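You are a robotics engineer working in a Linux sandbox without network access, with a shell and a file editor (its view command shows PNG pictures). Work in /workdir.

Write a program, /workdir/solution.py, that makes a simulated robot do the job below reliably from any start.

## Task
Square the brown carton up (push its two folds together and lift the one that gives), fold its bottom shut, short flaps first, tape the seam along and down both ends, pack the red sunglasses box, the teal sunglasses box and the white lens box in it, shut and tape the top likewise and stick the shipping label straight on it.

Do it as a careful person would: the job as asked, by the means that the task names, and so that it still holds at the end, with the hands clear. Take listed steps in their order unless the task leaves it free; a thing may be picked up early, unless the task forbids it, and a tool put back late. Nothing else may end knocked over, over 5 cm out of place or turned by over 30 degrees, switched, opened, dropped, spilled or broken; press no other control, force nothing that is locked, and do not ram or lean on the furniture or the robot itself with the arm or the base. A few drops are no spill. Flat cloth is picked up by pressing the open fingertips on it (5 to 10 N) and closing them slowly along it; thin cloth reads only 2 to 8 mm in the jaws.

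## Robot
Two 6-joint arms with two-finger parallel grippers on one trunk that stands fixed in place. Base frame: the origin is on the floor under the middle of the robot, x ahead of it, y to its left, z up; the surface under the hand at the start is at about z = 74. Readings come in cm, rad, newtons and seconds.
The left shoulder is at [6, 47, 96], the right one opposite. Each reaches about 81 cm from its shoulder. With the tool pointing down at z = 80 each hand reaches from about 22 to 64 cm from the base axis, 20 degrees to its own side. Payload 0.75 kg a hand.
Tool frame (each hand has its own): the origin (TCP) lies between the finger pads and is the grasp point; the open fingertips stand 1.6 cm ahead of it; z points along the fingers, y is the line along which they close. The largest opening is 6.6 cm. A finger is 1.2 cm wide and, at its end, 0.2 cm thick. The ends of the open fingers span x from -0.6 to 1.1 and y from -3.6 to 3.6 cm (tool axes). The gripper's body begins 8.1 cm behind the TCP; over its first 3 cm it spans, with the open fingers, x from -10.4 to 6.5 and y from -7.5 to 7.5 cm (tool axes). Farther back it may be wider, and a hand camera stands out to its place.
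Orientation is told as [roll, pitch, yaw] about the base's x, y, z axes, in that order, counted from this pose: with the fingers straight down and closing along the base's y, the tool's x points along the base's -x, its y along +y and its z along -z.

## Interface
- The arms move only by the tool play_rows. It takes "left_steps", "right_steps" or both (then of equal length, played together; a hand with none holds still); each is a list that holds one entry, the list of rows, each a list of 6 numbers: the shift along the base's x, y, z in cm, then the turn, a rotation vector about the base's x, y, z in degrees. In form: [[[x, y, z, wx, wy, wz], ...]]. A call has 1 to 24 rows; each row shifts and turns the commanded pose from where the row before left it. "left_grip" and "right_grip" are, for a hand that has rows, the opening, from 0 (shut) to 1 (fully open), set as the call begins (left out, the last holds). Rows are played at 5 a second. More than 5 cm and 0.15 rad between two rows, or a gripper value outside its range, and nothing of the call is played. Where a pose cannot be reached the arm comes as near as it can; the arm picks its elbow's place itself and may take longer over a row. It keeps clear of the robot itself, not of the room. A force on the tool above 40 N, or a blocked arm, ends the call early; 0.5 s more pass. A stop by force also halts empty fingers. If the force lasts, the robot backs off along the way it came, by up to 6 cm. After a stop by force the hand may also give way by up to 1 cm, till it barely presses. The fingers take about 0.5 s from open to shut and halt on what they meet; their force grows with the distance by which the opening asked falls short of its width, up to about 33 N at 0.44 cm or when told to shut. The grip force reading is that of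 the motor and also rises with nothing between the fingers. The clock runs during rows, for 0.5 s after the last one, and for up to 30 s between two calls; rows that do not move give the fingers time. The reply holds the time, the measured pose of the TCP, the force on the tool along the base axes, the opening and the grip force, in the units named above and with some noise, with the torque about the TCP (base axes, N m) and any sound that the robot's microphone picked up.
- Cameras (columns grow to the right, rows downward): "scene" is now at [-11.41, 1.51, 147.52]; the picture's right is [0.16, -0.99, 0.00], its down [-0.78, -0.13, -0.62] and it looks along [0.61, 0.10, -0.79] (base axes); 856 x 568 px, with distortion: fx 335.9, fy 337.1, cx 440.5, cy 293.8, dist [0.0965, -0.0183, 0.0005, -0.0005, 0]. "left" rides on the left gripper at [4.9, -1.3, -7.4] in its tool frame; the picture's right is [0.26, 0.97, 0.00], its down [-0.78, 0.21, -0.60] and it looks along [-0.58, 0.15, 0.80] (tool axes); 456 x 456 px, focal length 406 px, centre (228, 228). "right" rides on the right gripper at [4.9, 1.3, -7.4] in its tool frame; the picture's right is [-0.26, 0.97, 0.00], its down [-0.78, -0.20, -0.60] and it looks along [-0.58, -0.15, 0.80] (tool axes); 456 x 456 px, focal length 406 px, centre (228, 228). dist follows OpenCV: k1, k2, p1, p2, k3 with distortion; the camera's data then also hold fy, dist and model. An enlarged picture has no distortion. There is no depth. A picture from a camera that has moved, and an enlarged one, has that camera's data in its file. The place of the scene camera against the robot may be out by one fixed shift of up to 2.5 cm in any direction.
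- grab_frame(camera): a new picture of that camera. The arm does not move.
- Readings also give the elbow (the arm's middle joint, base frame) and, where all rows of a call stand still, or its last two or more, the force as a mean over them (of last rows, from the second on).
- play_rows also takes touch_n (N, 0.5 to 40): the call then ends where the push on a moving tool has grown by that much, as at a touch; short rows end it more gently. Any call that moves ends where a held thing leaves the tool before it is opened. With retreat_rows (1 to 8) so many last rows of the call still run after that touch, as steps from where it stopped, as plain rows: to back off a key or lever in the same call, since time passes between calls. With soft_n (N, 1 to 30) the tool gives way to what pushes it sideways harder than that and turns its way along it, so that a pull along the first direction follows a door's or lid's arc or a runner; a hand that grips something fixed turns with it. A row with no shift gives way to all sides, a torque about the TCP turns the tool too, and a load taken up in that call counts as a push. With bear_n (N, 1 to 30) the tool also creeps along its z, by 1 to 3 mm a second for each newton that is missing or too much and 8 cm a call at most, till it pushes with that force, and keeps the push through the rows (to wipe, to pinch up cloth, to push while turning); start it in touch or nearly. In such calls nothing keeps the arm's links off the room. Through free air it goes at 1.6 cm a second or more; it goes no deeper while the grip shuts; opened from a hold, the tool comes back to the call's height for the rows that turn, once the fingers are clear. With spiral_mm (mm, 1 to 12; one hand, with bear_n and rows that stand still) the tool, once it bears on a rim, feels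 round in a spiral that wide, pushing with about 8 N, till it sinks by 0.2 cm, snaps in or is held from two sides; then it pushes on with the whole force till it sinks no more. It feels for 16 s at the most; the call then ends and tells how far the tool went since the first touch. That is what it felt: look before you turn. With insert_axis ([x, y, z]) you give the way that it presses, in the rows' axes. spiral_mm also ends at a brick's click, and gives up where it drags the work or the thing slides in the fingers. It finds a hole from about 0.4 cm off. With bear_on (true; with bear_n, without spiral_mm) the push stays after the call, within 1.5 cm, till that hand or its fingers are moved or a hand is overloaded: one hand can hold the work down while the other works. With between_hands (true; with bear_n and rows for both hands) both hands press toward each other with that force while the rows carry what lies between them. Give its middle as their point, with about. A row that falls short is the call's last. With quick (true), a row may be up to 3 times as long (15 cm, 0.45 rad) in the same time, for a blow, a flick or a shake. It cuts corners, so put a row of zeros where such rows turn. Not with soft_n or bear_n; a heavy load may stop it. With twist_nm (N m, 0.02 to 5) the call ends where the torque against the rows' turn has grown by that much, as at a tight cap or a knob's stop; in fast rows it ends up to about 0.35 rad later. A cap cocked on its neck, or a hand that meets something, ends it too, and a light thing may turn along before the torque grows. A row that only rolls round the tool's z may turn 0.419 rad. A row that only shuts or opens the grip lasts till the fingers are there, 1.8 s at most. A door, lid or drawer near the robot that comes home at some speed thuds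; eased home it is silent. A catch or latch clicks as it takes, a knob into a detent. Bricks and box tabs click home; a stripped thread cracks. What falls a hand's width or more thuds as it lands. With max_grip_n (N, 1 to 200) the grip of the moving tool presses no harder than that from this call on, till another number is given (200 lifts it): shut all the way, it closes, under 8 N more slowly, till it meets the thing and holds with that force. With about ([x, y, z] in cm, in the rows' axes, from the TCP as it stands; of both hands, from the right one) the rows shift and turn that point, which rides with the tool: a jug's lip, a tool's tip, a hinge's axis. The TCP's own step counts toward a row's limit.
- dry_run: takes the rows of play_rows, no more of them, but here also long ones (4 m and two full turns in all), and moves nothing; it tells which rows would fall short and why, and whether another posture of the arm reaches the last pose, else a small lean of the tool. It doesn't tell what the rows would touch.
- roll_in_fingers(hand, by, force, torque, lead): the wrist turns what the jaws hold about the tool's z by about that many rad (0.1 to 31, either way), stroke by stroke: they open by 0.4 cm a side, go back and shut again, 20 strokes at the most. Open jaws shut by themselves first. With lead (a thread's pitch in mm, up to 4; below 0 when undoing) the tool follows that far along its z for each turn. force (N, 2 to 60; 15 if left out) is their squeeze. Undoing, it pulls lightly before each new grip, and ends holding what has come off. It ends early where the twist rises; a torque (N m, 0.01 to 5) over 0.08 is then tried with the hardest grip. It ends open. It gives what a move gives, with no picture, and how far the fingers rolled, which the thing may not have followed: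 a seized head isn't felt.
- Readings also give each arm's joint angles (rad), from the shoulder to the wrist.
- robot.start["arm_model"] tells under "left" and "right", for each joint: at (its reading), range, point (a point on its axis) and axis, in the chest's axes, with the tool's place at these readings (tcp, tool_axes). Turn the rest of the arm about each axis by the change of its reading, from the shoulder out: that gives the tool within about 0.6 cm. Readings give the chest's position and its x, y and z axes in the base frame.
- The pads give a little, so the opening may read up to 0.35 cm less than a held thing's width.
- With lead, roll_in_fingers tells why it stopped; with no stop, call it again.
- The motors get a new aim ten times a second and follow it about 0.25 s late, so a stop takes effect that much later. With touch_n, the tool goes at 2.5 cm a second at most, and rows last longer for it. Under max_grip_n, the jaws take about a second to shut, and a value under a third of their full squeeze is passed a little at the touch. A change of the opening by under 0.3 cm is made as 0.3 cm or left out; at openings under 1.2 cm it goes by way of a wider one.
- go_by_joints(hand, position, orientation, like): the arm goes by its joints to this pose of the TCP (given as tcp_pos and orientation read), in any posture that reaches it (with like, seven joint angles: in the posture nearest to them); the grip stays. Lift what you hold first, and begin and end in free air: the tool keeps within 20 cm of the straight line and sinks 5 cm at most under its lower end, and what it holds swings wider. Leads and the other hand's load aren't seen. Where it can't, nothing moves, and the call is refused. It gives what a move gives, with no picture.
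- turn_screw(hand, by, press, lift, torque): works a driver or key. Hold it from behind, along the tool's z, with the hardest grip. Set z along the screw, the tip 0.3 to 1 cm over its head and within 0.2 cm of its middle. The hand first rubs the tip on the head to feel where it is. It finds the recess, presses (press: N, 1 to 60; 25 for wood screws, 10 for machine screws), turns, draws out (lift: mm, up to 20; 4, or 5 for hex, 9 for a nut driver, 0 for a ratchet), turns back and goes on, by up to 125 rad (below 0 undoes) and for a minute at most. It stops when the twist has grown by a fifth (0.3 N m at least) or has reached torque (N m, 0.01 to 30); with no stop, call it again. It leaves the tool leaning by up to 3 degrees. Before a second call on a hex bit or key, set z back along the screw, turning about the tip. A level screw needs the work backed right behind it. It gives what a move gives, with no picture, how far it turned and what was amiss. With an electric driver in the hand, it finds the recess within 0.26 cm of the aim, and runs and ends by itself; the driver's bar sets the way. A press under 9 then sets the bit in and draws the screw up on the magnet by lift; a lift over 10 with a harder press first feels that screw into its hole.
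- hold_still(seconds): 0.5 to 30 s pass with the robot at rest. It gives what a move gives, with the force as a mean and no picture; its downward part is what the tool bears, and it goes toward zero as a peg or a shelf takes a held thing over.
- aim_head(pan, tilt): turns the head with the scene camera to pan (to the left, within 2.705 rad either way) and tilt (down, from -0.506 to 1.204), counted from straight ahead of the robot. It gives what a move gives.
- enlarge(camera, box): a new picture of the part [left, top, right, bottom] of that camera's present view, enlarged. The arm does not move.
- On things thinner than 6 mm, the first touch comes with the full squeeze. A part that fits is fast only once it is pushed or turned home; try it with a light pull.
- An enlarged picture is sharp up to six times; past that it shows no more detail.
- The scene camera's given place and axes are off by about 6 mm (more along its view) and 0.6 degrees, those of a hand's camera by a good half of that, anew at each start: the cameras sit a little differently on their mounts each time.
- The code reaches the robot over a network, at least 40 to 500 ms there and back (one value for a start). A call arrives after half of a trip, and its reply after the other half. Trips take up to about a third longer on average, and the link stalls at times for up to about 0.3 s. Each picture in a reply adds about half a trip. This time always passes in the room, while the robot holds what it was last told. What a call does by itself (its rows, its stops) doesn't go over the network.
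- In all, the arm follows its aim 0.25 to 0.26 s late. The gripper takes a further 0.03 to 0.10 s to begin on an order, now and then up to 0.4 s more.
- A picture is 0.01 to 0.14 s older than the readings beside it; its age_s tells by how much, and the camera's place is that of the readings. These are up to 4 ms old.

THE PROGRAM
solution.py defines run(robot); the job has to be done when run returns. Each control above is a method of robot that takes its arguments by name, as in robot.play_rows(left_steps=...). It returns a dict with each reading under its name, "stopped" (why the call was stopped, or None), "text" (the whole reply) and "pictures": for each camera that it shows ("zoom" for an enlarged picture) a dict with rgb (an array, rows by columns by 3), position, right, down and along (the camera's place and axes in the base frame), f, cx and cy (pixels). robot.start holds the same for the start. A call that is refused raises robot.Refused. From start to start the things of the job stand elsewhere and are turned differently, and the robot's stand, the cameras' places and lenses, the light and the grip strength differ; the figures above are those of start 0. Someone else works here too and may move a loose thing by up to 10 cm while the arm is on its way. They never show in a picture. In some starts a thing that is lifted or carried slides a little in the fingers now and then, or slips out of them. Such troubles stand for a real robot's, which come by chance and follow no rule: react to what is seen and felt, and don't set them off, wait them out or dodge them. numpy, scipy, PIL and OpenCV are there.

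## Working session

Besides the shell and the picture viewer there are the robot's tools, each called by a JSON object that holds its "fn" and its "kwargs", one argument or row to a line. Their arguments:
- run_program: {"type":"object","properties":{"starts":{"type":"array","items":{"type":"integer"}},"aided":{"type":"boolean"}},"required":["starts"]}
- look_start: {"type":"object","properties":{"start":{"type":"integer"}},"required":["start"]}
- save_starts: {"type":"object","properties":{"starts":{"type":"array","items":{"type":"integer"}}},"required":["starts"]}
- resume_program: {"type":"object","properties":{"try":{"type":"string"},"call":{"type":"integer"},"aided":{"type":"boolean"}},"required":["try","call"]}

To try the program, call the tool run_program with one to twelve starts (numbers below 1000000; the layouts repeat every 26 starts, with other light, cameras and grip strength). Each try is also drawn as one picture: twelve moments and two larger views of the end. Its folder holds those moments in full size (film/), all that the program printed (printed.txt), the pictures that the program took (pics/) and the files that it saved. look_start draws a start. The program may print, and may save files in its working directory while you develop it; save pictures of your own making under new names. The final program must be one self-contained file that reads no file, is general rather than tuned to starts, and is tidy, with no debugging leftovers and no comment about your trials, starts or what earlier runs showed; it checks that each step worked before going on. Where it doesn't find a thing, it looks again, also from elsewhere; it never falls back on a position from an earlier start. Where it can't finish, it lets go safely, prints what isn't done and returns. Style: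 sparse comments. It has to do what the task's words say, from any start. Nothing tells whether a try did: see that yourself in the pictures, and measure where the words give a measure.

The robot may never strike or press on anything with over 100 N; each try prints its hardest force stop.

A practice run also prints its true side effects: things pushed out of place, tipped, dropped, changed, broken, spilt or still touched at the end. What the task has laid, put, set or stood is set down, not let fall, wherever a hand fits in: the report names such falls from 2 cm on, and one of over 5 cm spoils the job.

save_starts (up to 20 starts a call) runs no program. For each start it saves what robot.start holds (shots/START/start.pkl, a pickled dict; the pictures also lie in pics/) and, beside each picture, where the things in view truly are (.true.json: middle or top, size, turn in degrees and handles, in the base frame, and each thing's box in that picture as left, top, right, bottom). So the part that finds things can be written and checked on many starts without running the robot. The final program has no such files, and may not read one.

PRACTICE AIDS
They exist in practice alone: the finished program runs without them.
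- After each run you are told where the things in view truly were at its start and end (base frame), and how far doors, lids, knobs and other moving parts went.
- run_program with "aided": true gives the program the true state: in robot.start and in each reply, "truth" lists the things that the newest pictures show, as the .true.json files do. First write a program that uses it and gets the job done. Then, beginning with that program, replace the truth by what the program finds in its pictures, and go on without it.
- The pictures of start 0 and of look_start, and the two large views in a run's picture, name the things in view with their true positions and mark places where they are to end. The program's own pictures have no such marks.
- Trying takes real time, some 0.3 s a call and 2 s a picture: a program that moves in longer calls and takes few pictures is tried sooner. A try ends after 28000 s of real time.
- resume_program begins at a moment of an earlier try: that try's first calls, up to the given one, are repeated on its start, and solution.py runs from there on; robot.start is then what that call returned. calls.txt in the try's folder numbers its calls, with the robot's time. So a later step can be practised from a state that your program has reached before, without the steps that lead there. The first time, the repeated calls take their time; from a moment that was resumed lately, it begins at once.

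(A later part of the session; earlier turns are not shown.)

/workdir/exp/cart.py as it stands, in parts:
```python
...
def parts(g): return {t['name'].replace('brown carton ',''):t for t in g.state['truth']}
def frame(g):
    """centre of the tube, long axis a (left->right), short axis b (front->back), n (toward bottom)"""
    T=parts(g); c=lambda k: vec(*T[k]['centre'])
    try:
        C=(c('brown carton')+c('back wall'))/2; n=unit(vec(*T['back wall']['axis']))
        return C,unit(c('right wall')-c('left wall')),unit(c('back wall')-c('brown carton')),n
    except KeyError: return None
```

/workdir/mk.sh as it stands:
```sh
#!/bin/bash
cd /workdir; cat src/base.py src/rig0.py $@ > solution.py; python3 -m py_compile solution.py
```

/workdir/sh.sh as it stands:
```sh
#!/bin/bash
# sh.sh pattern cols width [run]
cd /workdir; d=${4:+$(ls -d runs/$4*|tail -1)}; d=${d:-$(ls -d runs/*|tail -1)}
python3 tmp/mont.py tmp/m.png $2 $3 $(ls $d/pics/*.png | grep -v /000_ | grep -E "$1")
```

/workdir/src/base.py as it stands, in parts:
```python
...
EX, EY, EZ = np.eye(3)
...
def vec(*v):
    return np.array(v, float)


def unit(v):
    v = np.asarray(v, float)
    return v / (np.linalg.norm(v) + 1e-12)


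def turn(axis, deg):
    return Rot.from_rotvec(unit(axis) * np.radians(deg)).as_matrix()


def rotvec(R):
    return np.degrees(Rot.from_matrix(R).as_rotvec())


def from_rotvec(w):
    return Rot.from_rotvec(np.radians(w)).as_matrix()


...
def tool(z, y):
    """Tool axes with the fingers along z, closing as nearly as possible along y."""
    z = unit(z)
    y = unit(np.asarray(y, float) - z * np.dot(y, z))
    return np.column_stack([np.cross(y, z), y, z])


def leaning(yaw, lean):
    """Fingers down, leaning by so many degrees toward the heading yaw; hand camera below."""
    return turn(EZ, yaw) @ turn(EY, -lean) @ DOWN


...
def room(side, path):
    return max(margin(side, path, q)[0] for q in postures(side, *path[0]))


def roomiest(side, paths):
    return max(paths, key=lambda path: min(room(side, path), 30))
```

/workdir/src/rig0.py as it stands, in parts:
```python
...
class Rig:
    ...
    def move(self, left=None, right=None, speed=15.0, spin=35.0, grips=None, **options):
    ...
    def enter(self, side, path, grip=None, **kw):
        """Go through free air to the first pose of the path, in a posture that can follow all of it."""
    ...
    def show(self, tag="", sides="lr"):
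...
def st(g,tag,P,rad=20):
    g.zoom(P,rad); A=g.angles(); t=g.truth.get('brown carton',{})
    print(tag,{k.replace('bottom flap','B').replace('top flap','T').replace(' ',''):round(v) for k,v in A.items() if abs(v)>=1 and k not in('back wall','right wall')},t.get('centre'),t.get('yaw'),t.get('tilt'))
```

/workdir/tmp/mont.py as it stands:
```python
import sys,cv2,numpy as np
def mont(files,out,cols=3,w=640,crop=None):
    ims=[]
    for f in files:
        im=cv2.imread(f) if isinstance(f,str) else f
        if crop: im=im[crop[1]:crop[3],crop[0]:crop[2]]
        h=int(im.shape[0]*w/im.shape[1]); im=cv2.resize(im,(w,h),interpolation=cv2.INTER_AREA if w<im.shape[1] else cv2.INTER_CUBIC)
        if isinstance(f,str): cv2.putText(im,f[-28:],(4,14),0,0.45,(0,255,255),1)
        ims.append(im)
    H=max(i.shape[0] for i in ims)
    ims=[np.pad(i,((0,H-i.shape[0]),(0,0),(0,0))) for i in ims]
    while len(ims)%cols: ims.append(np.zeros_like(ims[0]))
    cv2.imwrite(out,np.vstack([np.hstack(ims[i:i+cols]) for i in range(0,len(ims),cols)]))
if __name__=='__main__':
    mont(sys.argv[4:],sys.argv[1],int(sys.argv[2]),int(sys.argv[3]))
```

View /workdir/tmp/m.png

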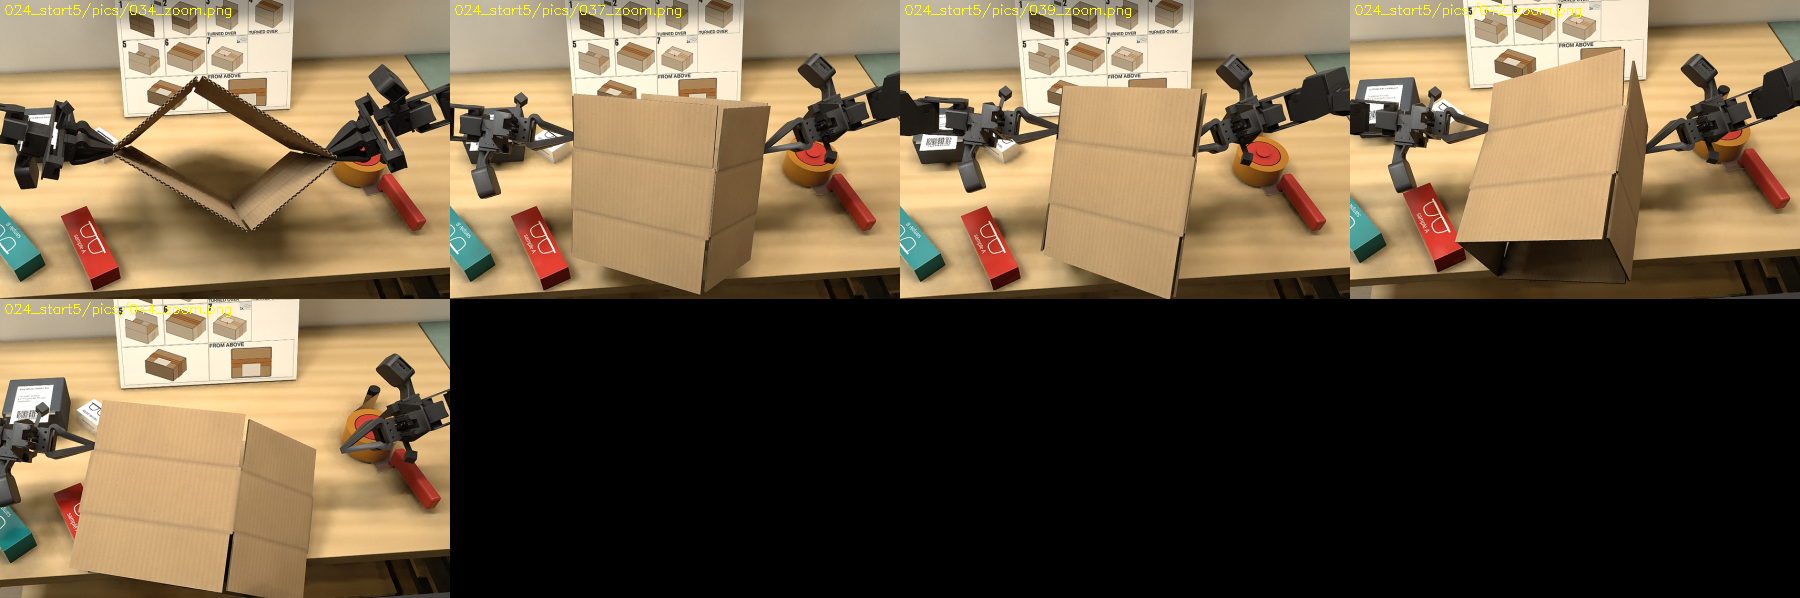

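```bash
cd /workdir
cat > exp/e17.py <<'EOF'
def run(robot):
    g=Rig(robot)
    g.move(left=(vec(35,25,100),leaning(-30,20)@turn(EZ,180)),right=(vec(35,-40,102),leaning(60,40)),grips={'right':1})
    st(g,'lying',vec(45,-10,82),25)
    t=parts(g)['back bottom flap']; F=vec(*t['centre']); ax=vec(*t['axis']); inn=unit(vec(*t['pivot'])-F); inn=unit(inn-ax*(inn@ax)); nrm=np.cross(ax,inn); nrm*=np.sign(nrm[2]); ax*=np.sign(ax[1])
    P=F+5*ax-1.5*inn
    A0=np.column_stack([ax,inn,nrm]); 
    def plan(k):
        R=tool(inn*np.cos(.3)-nrm*np.sin(.3),k*nrm)
        R2=tool(-EZ,k*EX)
        w=rotvec(R2@R.T)
        return [(P-8*inn+4*EZ,R),(P-4*inn+.7*EZ,R),(P,R),(P+6*EZ+1*EX,from_rotvec(.3*w)@R),(vec(44,-10,101),from_rotvec(.65*w)@R),(vec(49,-10,102),R2),(vec(49,-10,98.2),R2)]
    print([room('right',plan(k)) for k in (1,-1)])
    W=roomiest('right',[plan(1),plan(-1)])
    g.enter('right',W); g.move(right=W[1:3],speed=6); g.show('in','r'); st(g,'in',P,20)
    g.move(right=W[2],grips={'right':0}); g.show('pinch','r')
    g.move(right=W[3:5],speed=6,spin=20); st(g,'lift',P,25)
    g.move(right=W[5],speed=6,spin=20); st(g,'hang',vec(42,-10,88),25); print(frame(g))
    g.move(right=W[6],speed=4); st(g,'down',vec(42,-10,88),25); print(frame(g))
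    g.move(right=W[6],grips={'right':.6}); g.move(right=(W[6][0]+8*EZ,None)); st(g,'free',vec(42,-10,88),25); print(frame(g))
EOF
./mk.sh exp/cart.py exp/e17.py
```

```text
(no output)
```

{"fn": "resume_program", "kwargs": {
  "try": "023_start5",
  "call": 32,
  "aided": true
}}

```text
start 5: the program ran to its end; ended at 99 s after 16 calls; force stops 0; side effects: parcel back bottom is still touched; picture: runs/025_start5/film.png
truly, at the start (base frame, cm): brown carton middle [49.9, -6.0, 74.2], turned -90.0 degrees; red sunglasses box middle [38.6, 12.4, 76.1], turned -156.0 degrees; brown carton inside top [45.4, -6.0, 82.8], turned -90.0 degrees; teal sunglasses box middle [40.8, 28.2, 76.1], turned 39.0 degrees; white lens box middle [66.0, 11.1, 76.0], turned -141.0 degrees; shipping label middle [65.9, 24.0, 81.5], turned -90.0 degrees; brown carton left bottom flap middle [40.9, -2.5, 74.9], turned to 0.0 degrees (shut 90.0, open 0.0); brown carton front bottom flap middle [40.5, -6.0, 74.2], turned to 0.0 degrees (shut 90.0, open 0.0); brown carton left wall middle [49.9, -2.5, 74.9], turned to 2.0 degrees (shut 90.0, open 0.0); brown carton back bottom flap middle [40.5, -23.0, 75.2], turned to 0.0 degrees (shut 90.0, open 0.0); brown carton right bottom flap middle [40.9, -26.5, 74.5], turned to -0.0 degrees (shut 90.0, open 0.0); label feeder middle [68.5, 24.0, 77.7], turned -90.0 degrees; brown carton back wall middle [49.9, -23.0, 75.2], turned to 178.0 degrees (shut 90.0, open 0.0); brown carton left top flap middle [58.9, -2.5, 74.9], turned to 0.0 degrees (shut 90.0, open 0.0); brown carton front top flap middle [59.3, -6.0, 74.2], turned to 0.0 degrees (shut 90.0, open 0.0); brown carton back top flap middle [59.3, -23.0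, 75.2], turned to 0.0 degrees (shut 90.0, open 0.0)
truly, at the end (base frame, cm): brown carton middle [42.9, 1.5, 85.7], turned -98.0 degrees; red sunglasses box middle [38.4, 12.6, 76.1], turned -156.0 degrees; brown carton inside top [48.1, 0.8, 93.9], turned -98.0 degrees; teal sunglasses box middle [40.8, 28.2, 76.1], turned 39.0 degrees; white lens box middle [66.3, 11.4, 76.0], turned -138.0 degrees; shipping label middle [65.9, 24.0, 81.5], turned -90.0 degrees; brown carton back bottom flap middle [46.7, -11.7, 99.8], turned to -0.8 degrees (shut 90.0, open 0.0); brown carton back wall middle [51.3, -12.3, 91.7], turned to 137.7 degrees (shut 90.0, open 0.0); brown carton right bottom flap middle [40.8, -16.7, 96.4], turned to 0.5 degrees (shut 90.0, open 0.0); brown carton right wall middle [45.3, -17.4, 88.6], turned to 42.3 degrees (shut 90.0, open 0.0); brown carton front bottom flap middle [38.2, 2.2, 93.8], turned to 0.6 degrees (shut 90.0, open 0.0); brown carton back top flap middle [56.0, -12.9, 83.5], turned to 0.1 degrees (shut 90.0, open 0.0); brown carton left bottom flap middle [44.4, 7.2, 96.5], turned to 0.1 degrees (shut 90.0, open 0.0); brown carton right top flap middle [49.8, -18.0, 80.9], turned to 0.6 degrees (shut 90.0, open 0.0); brown carton left wall middle [48.9, 6.6, 88.8], turned to 42.3 degrees (shut 90.0, open 0.0); brown carton front top flap middle [47.7, 0.9, 77.7], turned to 2.4 degrees (shut 90.0, open 0.0)
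truly, parts that move: brown carton left bottom flap turns from 90 (shut) to 0 (open) degrees: 0 at the start, -0.2 to 0.1 on the way, 0.1 at the end; brown carton front bottom flap turns from 90 (shut) to 0 (open) degrees: 0 at the start, 0 to 1.3 on the way, 0.6 at the end; brown carton left wall turns from 90 (shut) to 0 (open) degrees: 2 at the start, 2 to 135 on the way, 42.3 at the end; brown carton back bottom flap turns from 90 (shut) to 0 (open) degrees: 0 at the start, -8.8 to 0.1 on the way, -0.8 at the end; brown carton right bottom flap turns from 90 (shut) to 0 (open) degrees: -0 at the start, -0.4 to 0.5 on the way, 0.5 at the end; brown carton back wall turns from 90 (shut) to 0 (open) degrees: 178 at the start, 45 to 178 on the way, 137.7 at the end; brown carton left top flap turns from 90 (shut) to 0 (open) degrees: 0 at the start, 0 to 0 on the way, 0 at the end; brown carton front top flap turns from 90 (shut) to 0 (open) degrees: 0 at the start, 0 to 3.4 on the way, 2.4 at the end
lying {'leftwall': 58, 'frontB': 1} [49.2, -4.3, 76.2] -104.0 9
[np.float64(-21.695076567444488), np.float64(-21.695076567444488)]
   hop right direct -185 options [-54, -22]
in t=86 | r p[37.1 -7.9 90. ] e[-0.28 -0.07 -0.25] r[-0.2  0.5 -0.2] F[0.2 1.2 2. ] g6.59 q[100. -75.  50.]
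in {'frontB': 1, 'leftwall': 58, 'frontT': 1} [49.2, -4.3, 76.2] -104.0 9
pinch t=88 | r p[37.2 -8.  89.9] e[-0.18 -0.18 -0.33] r[-0.6  0.1 -0. ] F[0.1 0.2 2.1] g0.29 q[100. -75.  50.]
lift {'backB': -6, 'frontB': 1, 'leftwall': 27, 'frontT': 3} [44.2, -1.0, 85.4] -100.0 56
hang {'backB': -6, 'leftwall': 12, 'frontT': 3} [46.7, 0.1, 87.8] -96.0 75
(array([47.7 , -8.3 , 88.85]), array([-0.12, -0.99,  0.06]), array([ 0.12, -0.99,  0.12]), array([-0.25,  0.09,  0.96]))
down {'backB': -6, 'leftwall': 12, 'frontT': 3} [46.3, 0.8, 87.4] -94.0 77
(array([47.6 , -7.65, 87.95]), array([-0.09, -1.  ,  0.01]), array([ 0.15, -0.99,  0.06]), array([-0.22,  0.03,  0.98]))
free {'leftwall': 42, 'frontT': 2} [42.9, 1.5, 85.7] -98.0 60
(array([47.1, -5.4, 88.7]), array([-0.15, -0.99, -0.01]), array([ 0.49, -0.8 ,  0.35]), array([-0.5 ,  0.07,  0.86]))
```

```bash
cd /workdir; ./sh.sh zoom 4 450
```

```text
(no output)
```

View /workdir/tmp/m.png

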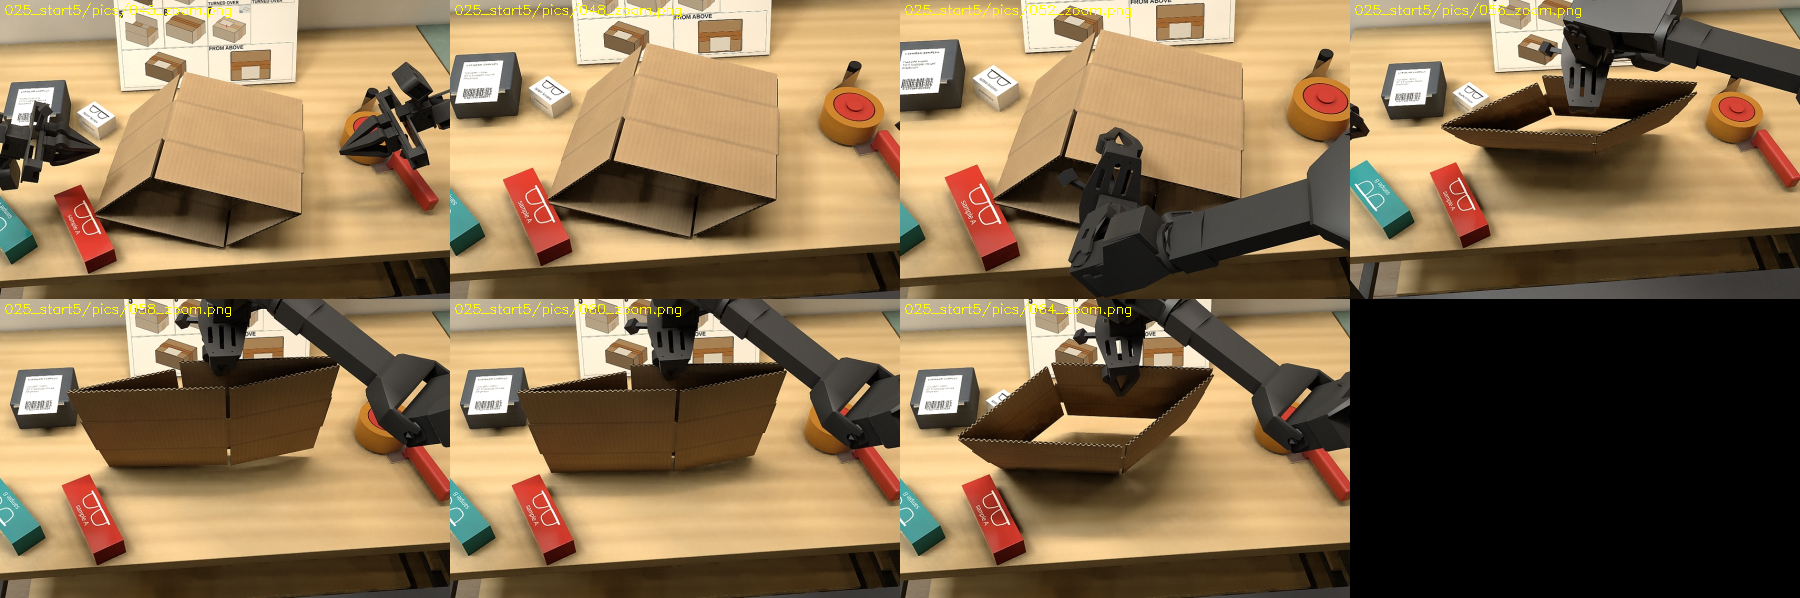

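```bash
cd /workdir; ls; ls exp src runs
```

```text
__pycache__
exp
mk.sh
pics
pr.sh
runs
sh.sh
shots
solution.py
src
start0
tmp
exp:
cart.py
e1.py
e10.py
e11.py
e12.py
e13.py
e14.py
e15.py
e16.py
e17.py
e2.py
e3.py
e4.py
e5.py
e6.py
e7.py
e8.py
e9.py
gunlib.py

runs:
002_start1
003_start3
004_start3
005_start3
006_start3
007_start3
008_start3
009_start3
010_start3
011_start3
012_start3
013_start5
014_start5
015_start5
016_start5
017_start0
017_start3
017_start5
018_start5
019_start5
020_start5
021_start5
022_start5
023_start5
024_start5
025_start5

src:
base.py
rig0.py
```

```bash
cd /workdir; cat src/base.py; cat src/rig0.py
```

```text
import numpy as np
import cv2
from scipy.optimize import least_squares
from scipy.spatial.transform import Rotation as Rot

TABLE = 74.0
EX, EY, EZ = np.eye(3)
DOWN = np.diag([-1.0, 1.0, -1.0])
SHOULDER = {"left": np.array([6.0, 47.0, 96.0]), "right": np.array([6.0, -47.0, 96.0])}


def vec(*v):
    return np.array(v, float)


def unit(v):
    v = np.asarray(v, float)
    return v / (np.linalg.norm(v) + 1e-12)


def turn(axis, deg):
    return Rot.from_rotvec(unit(axis) * np.radians(deg)).as_matrix()


def rotvec(R):
    return np.degrees(Rot.from_matrix(R).as_rotvec())


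def from_rotvec(w):
    return Rot.from_rotvec(np.radians(w)).as_matrix()


def wrap(a, period=360.0):
    return (a + period / 2) % period - period / 2


def heading(deg):
    return vec(np.cos(np.radians(deg)), np.sin(np.radians(deg)), 0)


def azimuth(v):
    return float(np.degrees(np.arctan2(v[1], v[0])))


def tool(z, y):
    """Tool axes with the fingers along z, closing as nearly as possible along y."""
    z = unit(z)
    y = unit(np.asarray(y, float) - z * np.dot(y, z))
    return np.column_stack([np.cross(y, z), y, z])


def leaning(yaw, lean):
    """Fingers down, leaning by so many degrees toward the heading yaw; hand camera below."""
    return turn(EZ, yaw) @ turn(EY, -lean) @ DOWN


def joints(side, p, R):
    """Elbow-up joint angles of a pose and the reach that is left (cm)."""
    w = p - 20.0 * R[:, 2] - SHOULDER[side]
    az = np.arctan2(w[1], w[0])
    r, d = np.hypot(w[0], w[1]), np.linalg.norm(w)
    a, b = 30.594, 30.0
    bend = np.arccos(np.clip((d * d - a * a - b * b) / (2 * a * b), -1, 1))
    upper = np.arctan2(r, w[2]) - np.arctan2(b * np.sin(bend), a + b * np.cos(bend))
    fore = turn(EZ, np.degrees(az)) @ turn(EY, np.degrees(upper + bend) - 90)
    M = fore.T @ R @ np.array([[0, 0, -1.0], [0, 1, 0], [1, 0, 0]])
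    pitch = np.arccos(np.clip(M[0, 0], -1, 1))
    roll, twist = np.arctan2(M[1, 0], -M[2, 0]), np.arctan2(M[0, 1], M[0, 2])
    return np.array([az, upper - 0.1974, bend + 0.1974, roll, pitch, twist]), a + b - d


def project(pic, P):
    d = np.asarray(P, float) - pic["position"]
    z = np.maximum(d @ pic["along"], 1e-3)
    x, y = d @ pic["right"] / z, d @ pic["down"] / z
    if "dist" in pic:
        k1, k2, p1, p2, k3 = pic["dist"]
        q = np.minimum(x * x + y * y, 4.0)
        k = 1 + q * (k1 + q * (k2 + q * k3))
        x, y = x * k + 2 * p1 * x * y + p2 * (q + 2 * x * x), y * k + p1 * (q + 2 * y * y) + 2 * p2 * x * y
    return np.stack([pic["cx"] + pic["f"] * x, pic["cy"] + pic.get("fy", pic["f"]) * y], -1)


def sample(pic, P, image=None):
    uv = (project(pic, P) - 0.5).astype(np.float32)
    return cv2.remap(pic["rgb"] if image is None else image, uv[..., 0], uv[..., 1], cv2.INTER_LINEAR)


def grid(origin, a, b, span_a, span_b, step):
    s, t = np.arange(*span_a, step), np.arange(*span_b, step)
    return origin + s[None, :, None] * a + t[:, None, None] * b


LIMITS = np.array([[-175, 175], [-104, 70], [2, 178], [-175, 175], [-105, 126], [-175, 175]], float)


def posture(side, p, R, like):
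    """Joint angles (degrees) of a pose, in the wrist posture nearest to like, and the reach left."""
    q, spare = joints(side, p, R)
    q = np.degrees(q)
    both = [q, q * [1, 1, 1, 1, -1, 1] + [0, 0, 0, 180, 0, 180]]
    for c in both:
        c[[3, 5]] = like[[3, 5]] + wrap(c[[3, 5]] - like[[3, 5]])
    return min(both, key=lambda c: np.abs(c - like)[3:].sum()), spare


def tip(p, R, ahead=1.6):
    return np.asarray(p, float) - ahead * R[:, 2], R


def postures(side, p, R):
    q = np.degrees(joints(side, p, R)[0])
    return [q, wrap(q * [1, 1, 1, 1, -1, 1] + [0, 0, 0, 180, 0, 180])]


def between(path, cm=3.0, deg=4.0):
    yield path[0]
    for (p, R), (q, S) in zip(path, path[1:]):
        w = rotvec(S @ R.T)
        n = int(max(np.linalg.norm(q - p) / cm, np.linalg.norm(w) / deg)) + 1
        for t in np.arange(1, n + 1) / n:
            yield p + t * (q - p), from_rotvec(t * w) @ R


def margin(side, path, q):
    """Least room (degrees) that the joints keep along a path begun in the posture q, and the last posture."""
    least = 90.0
    for p, R in between(path):
        q, spare = posture(side, p, R, q)
        least = min(least, (q - LIMITS[:, 0]).min(), (LIMITS[:, 1] - q).min(), 12 * spare)
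    return least, q


def room(side, path):
    return max(margin(side, path, q)[0] for q in postures(side, *path[0]))


def roomiest(side, paths):
    return max(paths, key=lambda path: min(room(side, path), 30))


SIDES = ("left", "right")


class Rig:
    def __init__(self, robot):
        self.robot = robot
        self.state = robot.start
        self.aim = {s: self.pose(s) for s in SIDES}

    def pose(self, side):
        o = self.state[side + "_orientation"]
        return vec(*self.state[side + "_tcp_pos"]), Rot.from_euler("xyz", o).as_matrix() @ DOWN

    def force(self, side):
        return vec(*self.state[side + "_wrist_force"])

    def gap(self, side):
        return self.state[side + "_finger_gap"]

    def move(self, left=None, right=None, speed=15.0, spin=35.0, grips=None, **options):
        paths = {s: p if isinstance(p, list) else [p] for s, p in zip(SIDES, (left, right)) if p is not None}
        rows = {s: [] for s in paths}
        at = dict(self.aim)
        for k in range(max(map(len, paths.values()))):
            legs = {}
            for s, path in paths.items():
                p, R = path[min(k, len(path) - 1)]
                R = at[s][1] if R is None else R
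                legs[s] = np.r_[p - at[s][0], rotvec(R @ at[s][1].T)]
                at[s] = (np.array(p, float), R)
            need = max(max(np.linalg.norm(d[:3]) / speed, np.linalg.norm(d[3:]) / spin) for d in legs.values())
            n = max(1, int(np.ceil(need * 5 - 1e-6)))
            for s, d in legs.items():
                rows[s] += [(d / n).tolist()] * n
        total = len(next(iter(rows.values())))
        for i in range(0, total, 24):
            args = {s + "_steps": [r[i:i + 24]] for s, r in rows.items()}
            args.update({s + "_grip": g for s, g in (grips or {}).items()})
            self.state = self.robot.play_rows(**args, **options)
            if self.state["stopped"] or "out of reach" in self.state["text"]:
                for s in paths:
                    self.aim[s] = self.pose(s)
                return self.state["stopped"] or "reach"
        self.aim.update({s: at[s] for s in paths})
        return None

    def settle(self, side, p, R=None, n=2, tol=0.15):
        for _ in range(n):
            e = p - self.pose(side)[0]
            if np.linalg.norm(e) < tol:
                break
            self.move(**{side: (self.aim[side][0] + e, R)})

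    def hop(self, side, p, R, like=None):
        o = Rot.from_matrix(R @ DOWN).as_euler("xyz")
        kw = {} if like is None else {"like": list(like)}
        self.state = self.robot.go_by_joints(hand=side, position=list(map(float, p)), orientation=o.tolist(), **kw)
        self.aim[side] = (np.array(p, float), R)

    def q(self, side):
        q = np.degrees(np.delete(self.state[side + "_joint angles"], 2))
        return q * [-1, 1, 1, -1, 1, -1] if side == "left" else q

    def enter(self, side, path, grip=None, **kw):
        """Go through free air to the first pose of the path, in a posture that can follow all of it."""
        direct, _ = margin(side, [self.aim[side]] + path, self.q(side))
        options = [(margin(side, path, q)[0], list(q)) for q in postures(side, *path[0])]
        best, q = max(options)
        if direct >= min(best, 15) - 3:
            return self.move(**{side: path[0]}, grips=None if grip is None else {side: grip}, **kw)
        print("   hop", side, "direct %.0f" % direct, "options", [round(o[0]) for o in options])
        s = -1 if side == "left" else 1
        self.hop(side, *path[0], like=np.radians([s * q[0], q[1], 0, q[2], s * q[3], q[4], s * q[5]]).tolist())
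        if grip is not None:
            self.move(**{side: path[0]}, grips={side: grip})

    def wait(self, t):
        self.state = self.robot.hold_still(seconds=t)

    def show(self, tag="", sides="lr"):
        out = "%s t=%.0f" % (tag, self.state["clock"])
        for s in SIDES:
            if s[0] not in sides:
                continue
            p, R = self.pose(s)
            out += " | %s p%s e%s r%s F%s g%.2f q%s" % (s[0], np.round(p, 1), np.round(p - self.aim[s][0], 2), np.round(rotvec(R @ self.aim[s][1].T), 1), self.force(s), self.gap(s), np.round(np.degrees(self.state[s+'_joint angles'][4:])))
        print(out, *[l for l in self.state["text"].split("\n") if not l.startswith(("left_", "right_", "clock", "chest", "head pan", "left joints", "right joints", "stops so far"))])

    def zoom(self, P, rad):
        if not hasattr(self, "cam"):
            self.cam = self.robot.grab_frame(camera="scene")["pictures"]["scene"]
        c = self.cam
        d = np.array(P) - c["position"]
        z = d @ c["along"]
        x, y = d @ c["right"] / z, d @ c["down"] / z
        q = x * x + y * y
        k = 1 + c["dist"][0] * q + c["dist"][1] * q * q
        u, v, r = c["cx"] + c["f"] * x * k, c["cy"] + c["f"] * y * k, rad * c["f"] / z
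        r = self.robot.enlarge(camera="scene", box=[int(max(0, u - 1.5 * r)), int(max(0, v - r)), int(min(856, u + 1.5 * r)), int(min(568, v + r))])
        self.truth = {t["name"]: t for t in r.get("truth", [])}
        return r["pictures"]["zoom"]

    def angles(self):
        T = {t["name"]: t for t in self.state.get("truth", [])}
        return {n.replace("brown carton ", ""): t["now"] for n, t in T.items() if "now" in t}
np.set_printoptions(suppress=True, precision=2, linewidth=200)


def st(g,tag,P,rad=20):
    g.zoom(P,rad); A=g.angles(); t=g.truth.get('brown carton',{})
    print(tag,{k.replace('bottom flap','B').replace('top flap','T').replace(' ',''):round(v) for k,v in A.items() if abs(v)>=1 and k not in('back wall','right wall')},t.get('centre'),t.get('yaw'),t.get('tilt'))
```

```bash
cd /workdir; cat exp/cart.py; cat exp/e17.py; cat exp/gunlib.py; cat mk.sh pr.sh sh.sh
```

```text
def carton(g):
    T={t['name']:t for t in g.state['truth']}; t=T.get('brown carton')
    if not t: return None
    return vec(*t['centre']),t['yaw'],t['tilt'],T.get('brown carton left wall',{}).get('now')
def diag(t): return np.sqrt(24**2+17**2+2*24*17*np.cos(np.radians(t)))
def touch(g,s,d,n=7,speed=2):
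    u=unit(d); end=g.aim[s][0]+d; last=None
    for k in range(5):
        if not g.move(**{s:(end,None)},speed=speed,touch_n=n): return None
        p=g.pose(s)[0]
        if last is not None and (p-last)@u<.2: break
        last=p
    return p
def open_up(g,off=3.0):
    C,yaw,_,_=carton(g); C[2]=74; a=heading(yaw); C=C-off*heading(yaw+90)
    Lf=C-12.2*a; Rf=C+29*a
    RL=leaning(yaw,20)@turn(EZ,180); RR=leaning(yaw+180,22)
    g.enter('right',[tip(Rf+1.8*a+14*EZ,RR)],0); g.enter('left',[tip(Lf-1.0*a+14*EZ,RL)],0)
    g.move(left=tip(Lf-1.0*a+2*EZ,RL),right=tip(Rf+1.8*a+2.5*EZ,RR),speed=10)
    zl,z0=[touch(g,s,-5*EZ)[2] for s in SIDES]; g.show('set')
    H=C+12*a+.4*EZ
    def arc(t): return tip(H+np.interp(t,[10,45],[14.3,15.8])*(np.cos(np.radians(t))*a+np.sin(np.radians(t))*EZ)+(z0-75.6)*EZ,leaning(yaw+180,np.interp(t,[15,50],[22,45])))
    h=.9
    for k in range(5):
        P=tip(Rf+1.5*a,RR)[0]; P[2]=z0-.8
        g.move(right=(P,RR),speed=4); P[2]=z0+h; g.move(right=(P,RR),speed=2)
        g.move(right=(P-5.5*a,RR),speed=3); dz=g.pose('right')[0][2]-z0; g.show('push')
        if .15<dz<.8:
            g.move(right=(P-5.5*a+4*EZ,RR),speed=3); print(dz,carton(g))
            if carton(g)[3]>5: break
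            g.move(right=(P-5.5*a,RR),speed=3)
        else: h+=.42-dz; print('dz',dz)
        g.move(right=(P,RR),speed=3)
    else: raise SystemExit
    g.move(right=[arc(t) for t in (20,30,45,60)],left=[(g.aim['left'][0],None)]*3+[(g.aim['left'][0],leaning(yaw,30)@turn(EZ,180))],speed=5); g.show('60'); print(carton(g))
    return yaw
def tips(g): return [g.pose(s)[0]+1.6*g.pose(s)[1][:,2] for s in SIDES]
def pair(mid,yaw,t,psi,leanL,leanR,roll=0):
    a=heading(yaw); u=np.cos(np.radians(psi))*a+np.sin(np.radians(psi))*EZ; d=diag(t)/2
    Q=turn(u,-roll)
    return tip(mid-d*u,Q@leaning(yaw,leanL)@turn(EZ,180)),tip(mid+d*u,Q@leaning(yaw+180,leanR))

def parts(g): return {t['name'].replace('brown carton ',''):t for t in g.state['truth']}
def frame(g):
    """centre of the tube, long axis a (left->right), short axis b (front->back), n (toward bottom)"""
    T=parts(g); c=lambda k: vec(*T[k]['centre'])
    try:
        C=(c('brown carton')+c('back wall'))/2; n=unit(vec(*T['back wall']['axis']))
        return C,unit(c('right wall')-c('left wall')),unit(c('back wall')-c('brown carton')),n
    except KeyError: return None
def run(robot):
    g=Rig(robot)
    g.move(left=(vec(35,25,100),leaning(-30,20)@turn(EZ,180)),right=(vec(35,-40,102),leaning(60,40)),grips={'right':1})
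    st(g,'lying',vec(45,-10,82),25)
    t=parts(g)['back bottom flap']; F=vec(*t['centre']); ax=vec(*t['axis']); inn=unit(vec(*t['pivot'])-F); inn=unit(inn-ax*(inn@ax)); nrm=np.cross(ax,inn); nrm*=np.sign(nrm[2]); ax*=np.sign(ax[1])
    P=F+5*ax-1.5*inn
    A0=np.column_stack([ax,inn,nrm]); 
    def plan(k):
        R=tool(inn*np.cos(.3)-nrm*np.sin(.3),k*nrm)
        R2=tool(-EZ,k*EX)
        w=rotvec(R2@R.T)
        return [(P-8*inn+4*EZ,R),(P-4*inn+.7*EZ,R),(P,R),(P+6*EZ+1*EX,from_rotvec(.3*w)@R),(vec(44,-10,101),from_rotvec(.65*w)@R),(vec(49,-10,102),R2),(vec(49,-10,98.2),R2)]
    print([room('right',plan(k)) for k in (1,-1)])
    W=roomiest('right',[plan(1),plan(-1)])
    g.enter('right',W); g.move(right=W[1:3],speed=6); g.show('in','r'); st(g,'in',P,20)
    g.move(right=W[2],grips={'right':0}); g.show('pinch','r')
    g.move(right=W[3:5],speed=6,spin=20); st(g,'lift',P,25)
    g.move(right=W[5],speed=6,spin=20); st(g,'hang',vec(42,-10,88),25); print(frame(g))
    g.move(right=W[6],speed=4); st(g,'down',vec(42,-10,88),25); print(frame(g))
    g.move(right=W[6],grips={'right':.6}); g.move(right=(W[6][0]+8*EZ,None)); st(g,'free',vec(42,-10,88),25); print(frame(g))
GRIP_P=vec(-4.2,-1.7,-0.8); GRIP_R=leaning(0,42); ROLLER=vec(14.2,-5.1,0)
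def gun_axes(travel,elev):
    X=heading(travel); c,s=np.cos(np.radians(elev)),np.sin(np.radians(elev))
    return np.column_stack([-(X*c+EZ*s),EZ*c-X*s,np.cross(EZ,X)])
def gun_pose(roller,travel,elev):
    A=gun_axes(travel,elev)
    return np.array(roller,float)+A@(GRIP_P-ROLLER),A@GRIP_R
def roller_of(g):
    p,R=g.pose('right'); A=R@GRIP_R.T
    return p+A@(ROLLER-GRIP_P)
def take_gun(g,G,yaw):
    A=turn(EZ,yaw); H=G+A@GRIP_P; R=A@GRIP_R
    g.move(right=(H+10*EZ,R),grips={'right':.65}); g.move(right=(H,None),speed=6); g.settle('right',H); g.show('at','r')
    g.move(right=(g.aim['right'][0],None),grips={'right':0})
    g.move(right=(H+20*EZ,None),speed=8); g.show('up','r')
def gun_truth(g):
    t={x['name']:x for x in g.state.get('truth',[])}.get('red tape gun') or g.truth.get('red tape gun')
    if not t: return None
    c=vec(*t['centre']); h=vec(*t['handles'][0]); A0=g.pose('right')[1]@GRIP_R.T
    def res(w):
        A=from_rotvec(w)@A0
        return np.r_[(A@vec(-9.4,-1.75,0)+c-h)/.05,wrap(azimuth(A[:,0])-t['yaw'])*np.hypot(*A[:2,0])/.4,(np.degrees(np.arccos(A[2,2]))-t['tilt'])/.4,w/20]
    w=least_squares(res,np.zeros(3)).x; A=from_rotvec(w)@A0
    print('   gun err(gunframe)',A0.T@w,'roller',c+A@ROLLER,'read',roller_of(g),'axis',A[:,2],'M',g.state['right_moment'])
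    return c,A
#!/bin/bash
cd /workdir; cat src/base.py src/rig0.py $@ > solution.py; python3 -m py_compile solution.py
#!/bin/bash
cd /workdir; cut -c1-${1:-300} $(ls -d runs/*|tail -1)/printed.txt
#!/bin/bash
# sh.sh pattern cols width [run]
cd /workdir; d=${4:+$(ls -d runs/$4*|tail -1)}; d=${d:-$(ls -d runs/*|tail -1)}
python3 tmp/mont.py tmp/m.png $2 $3 $(ls $d/pics/*.png | grep -v /000_ | grep -E "$1")
```

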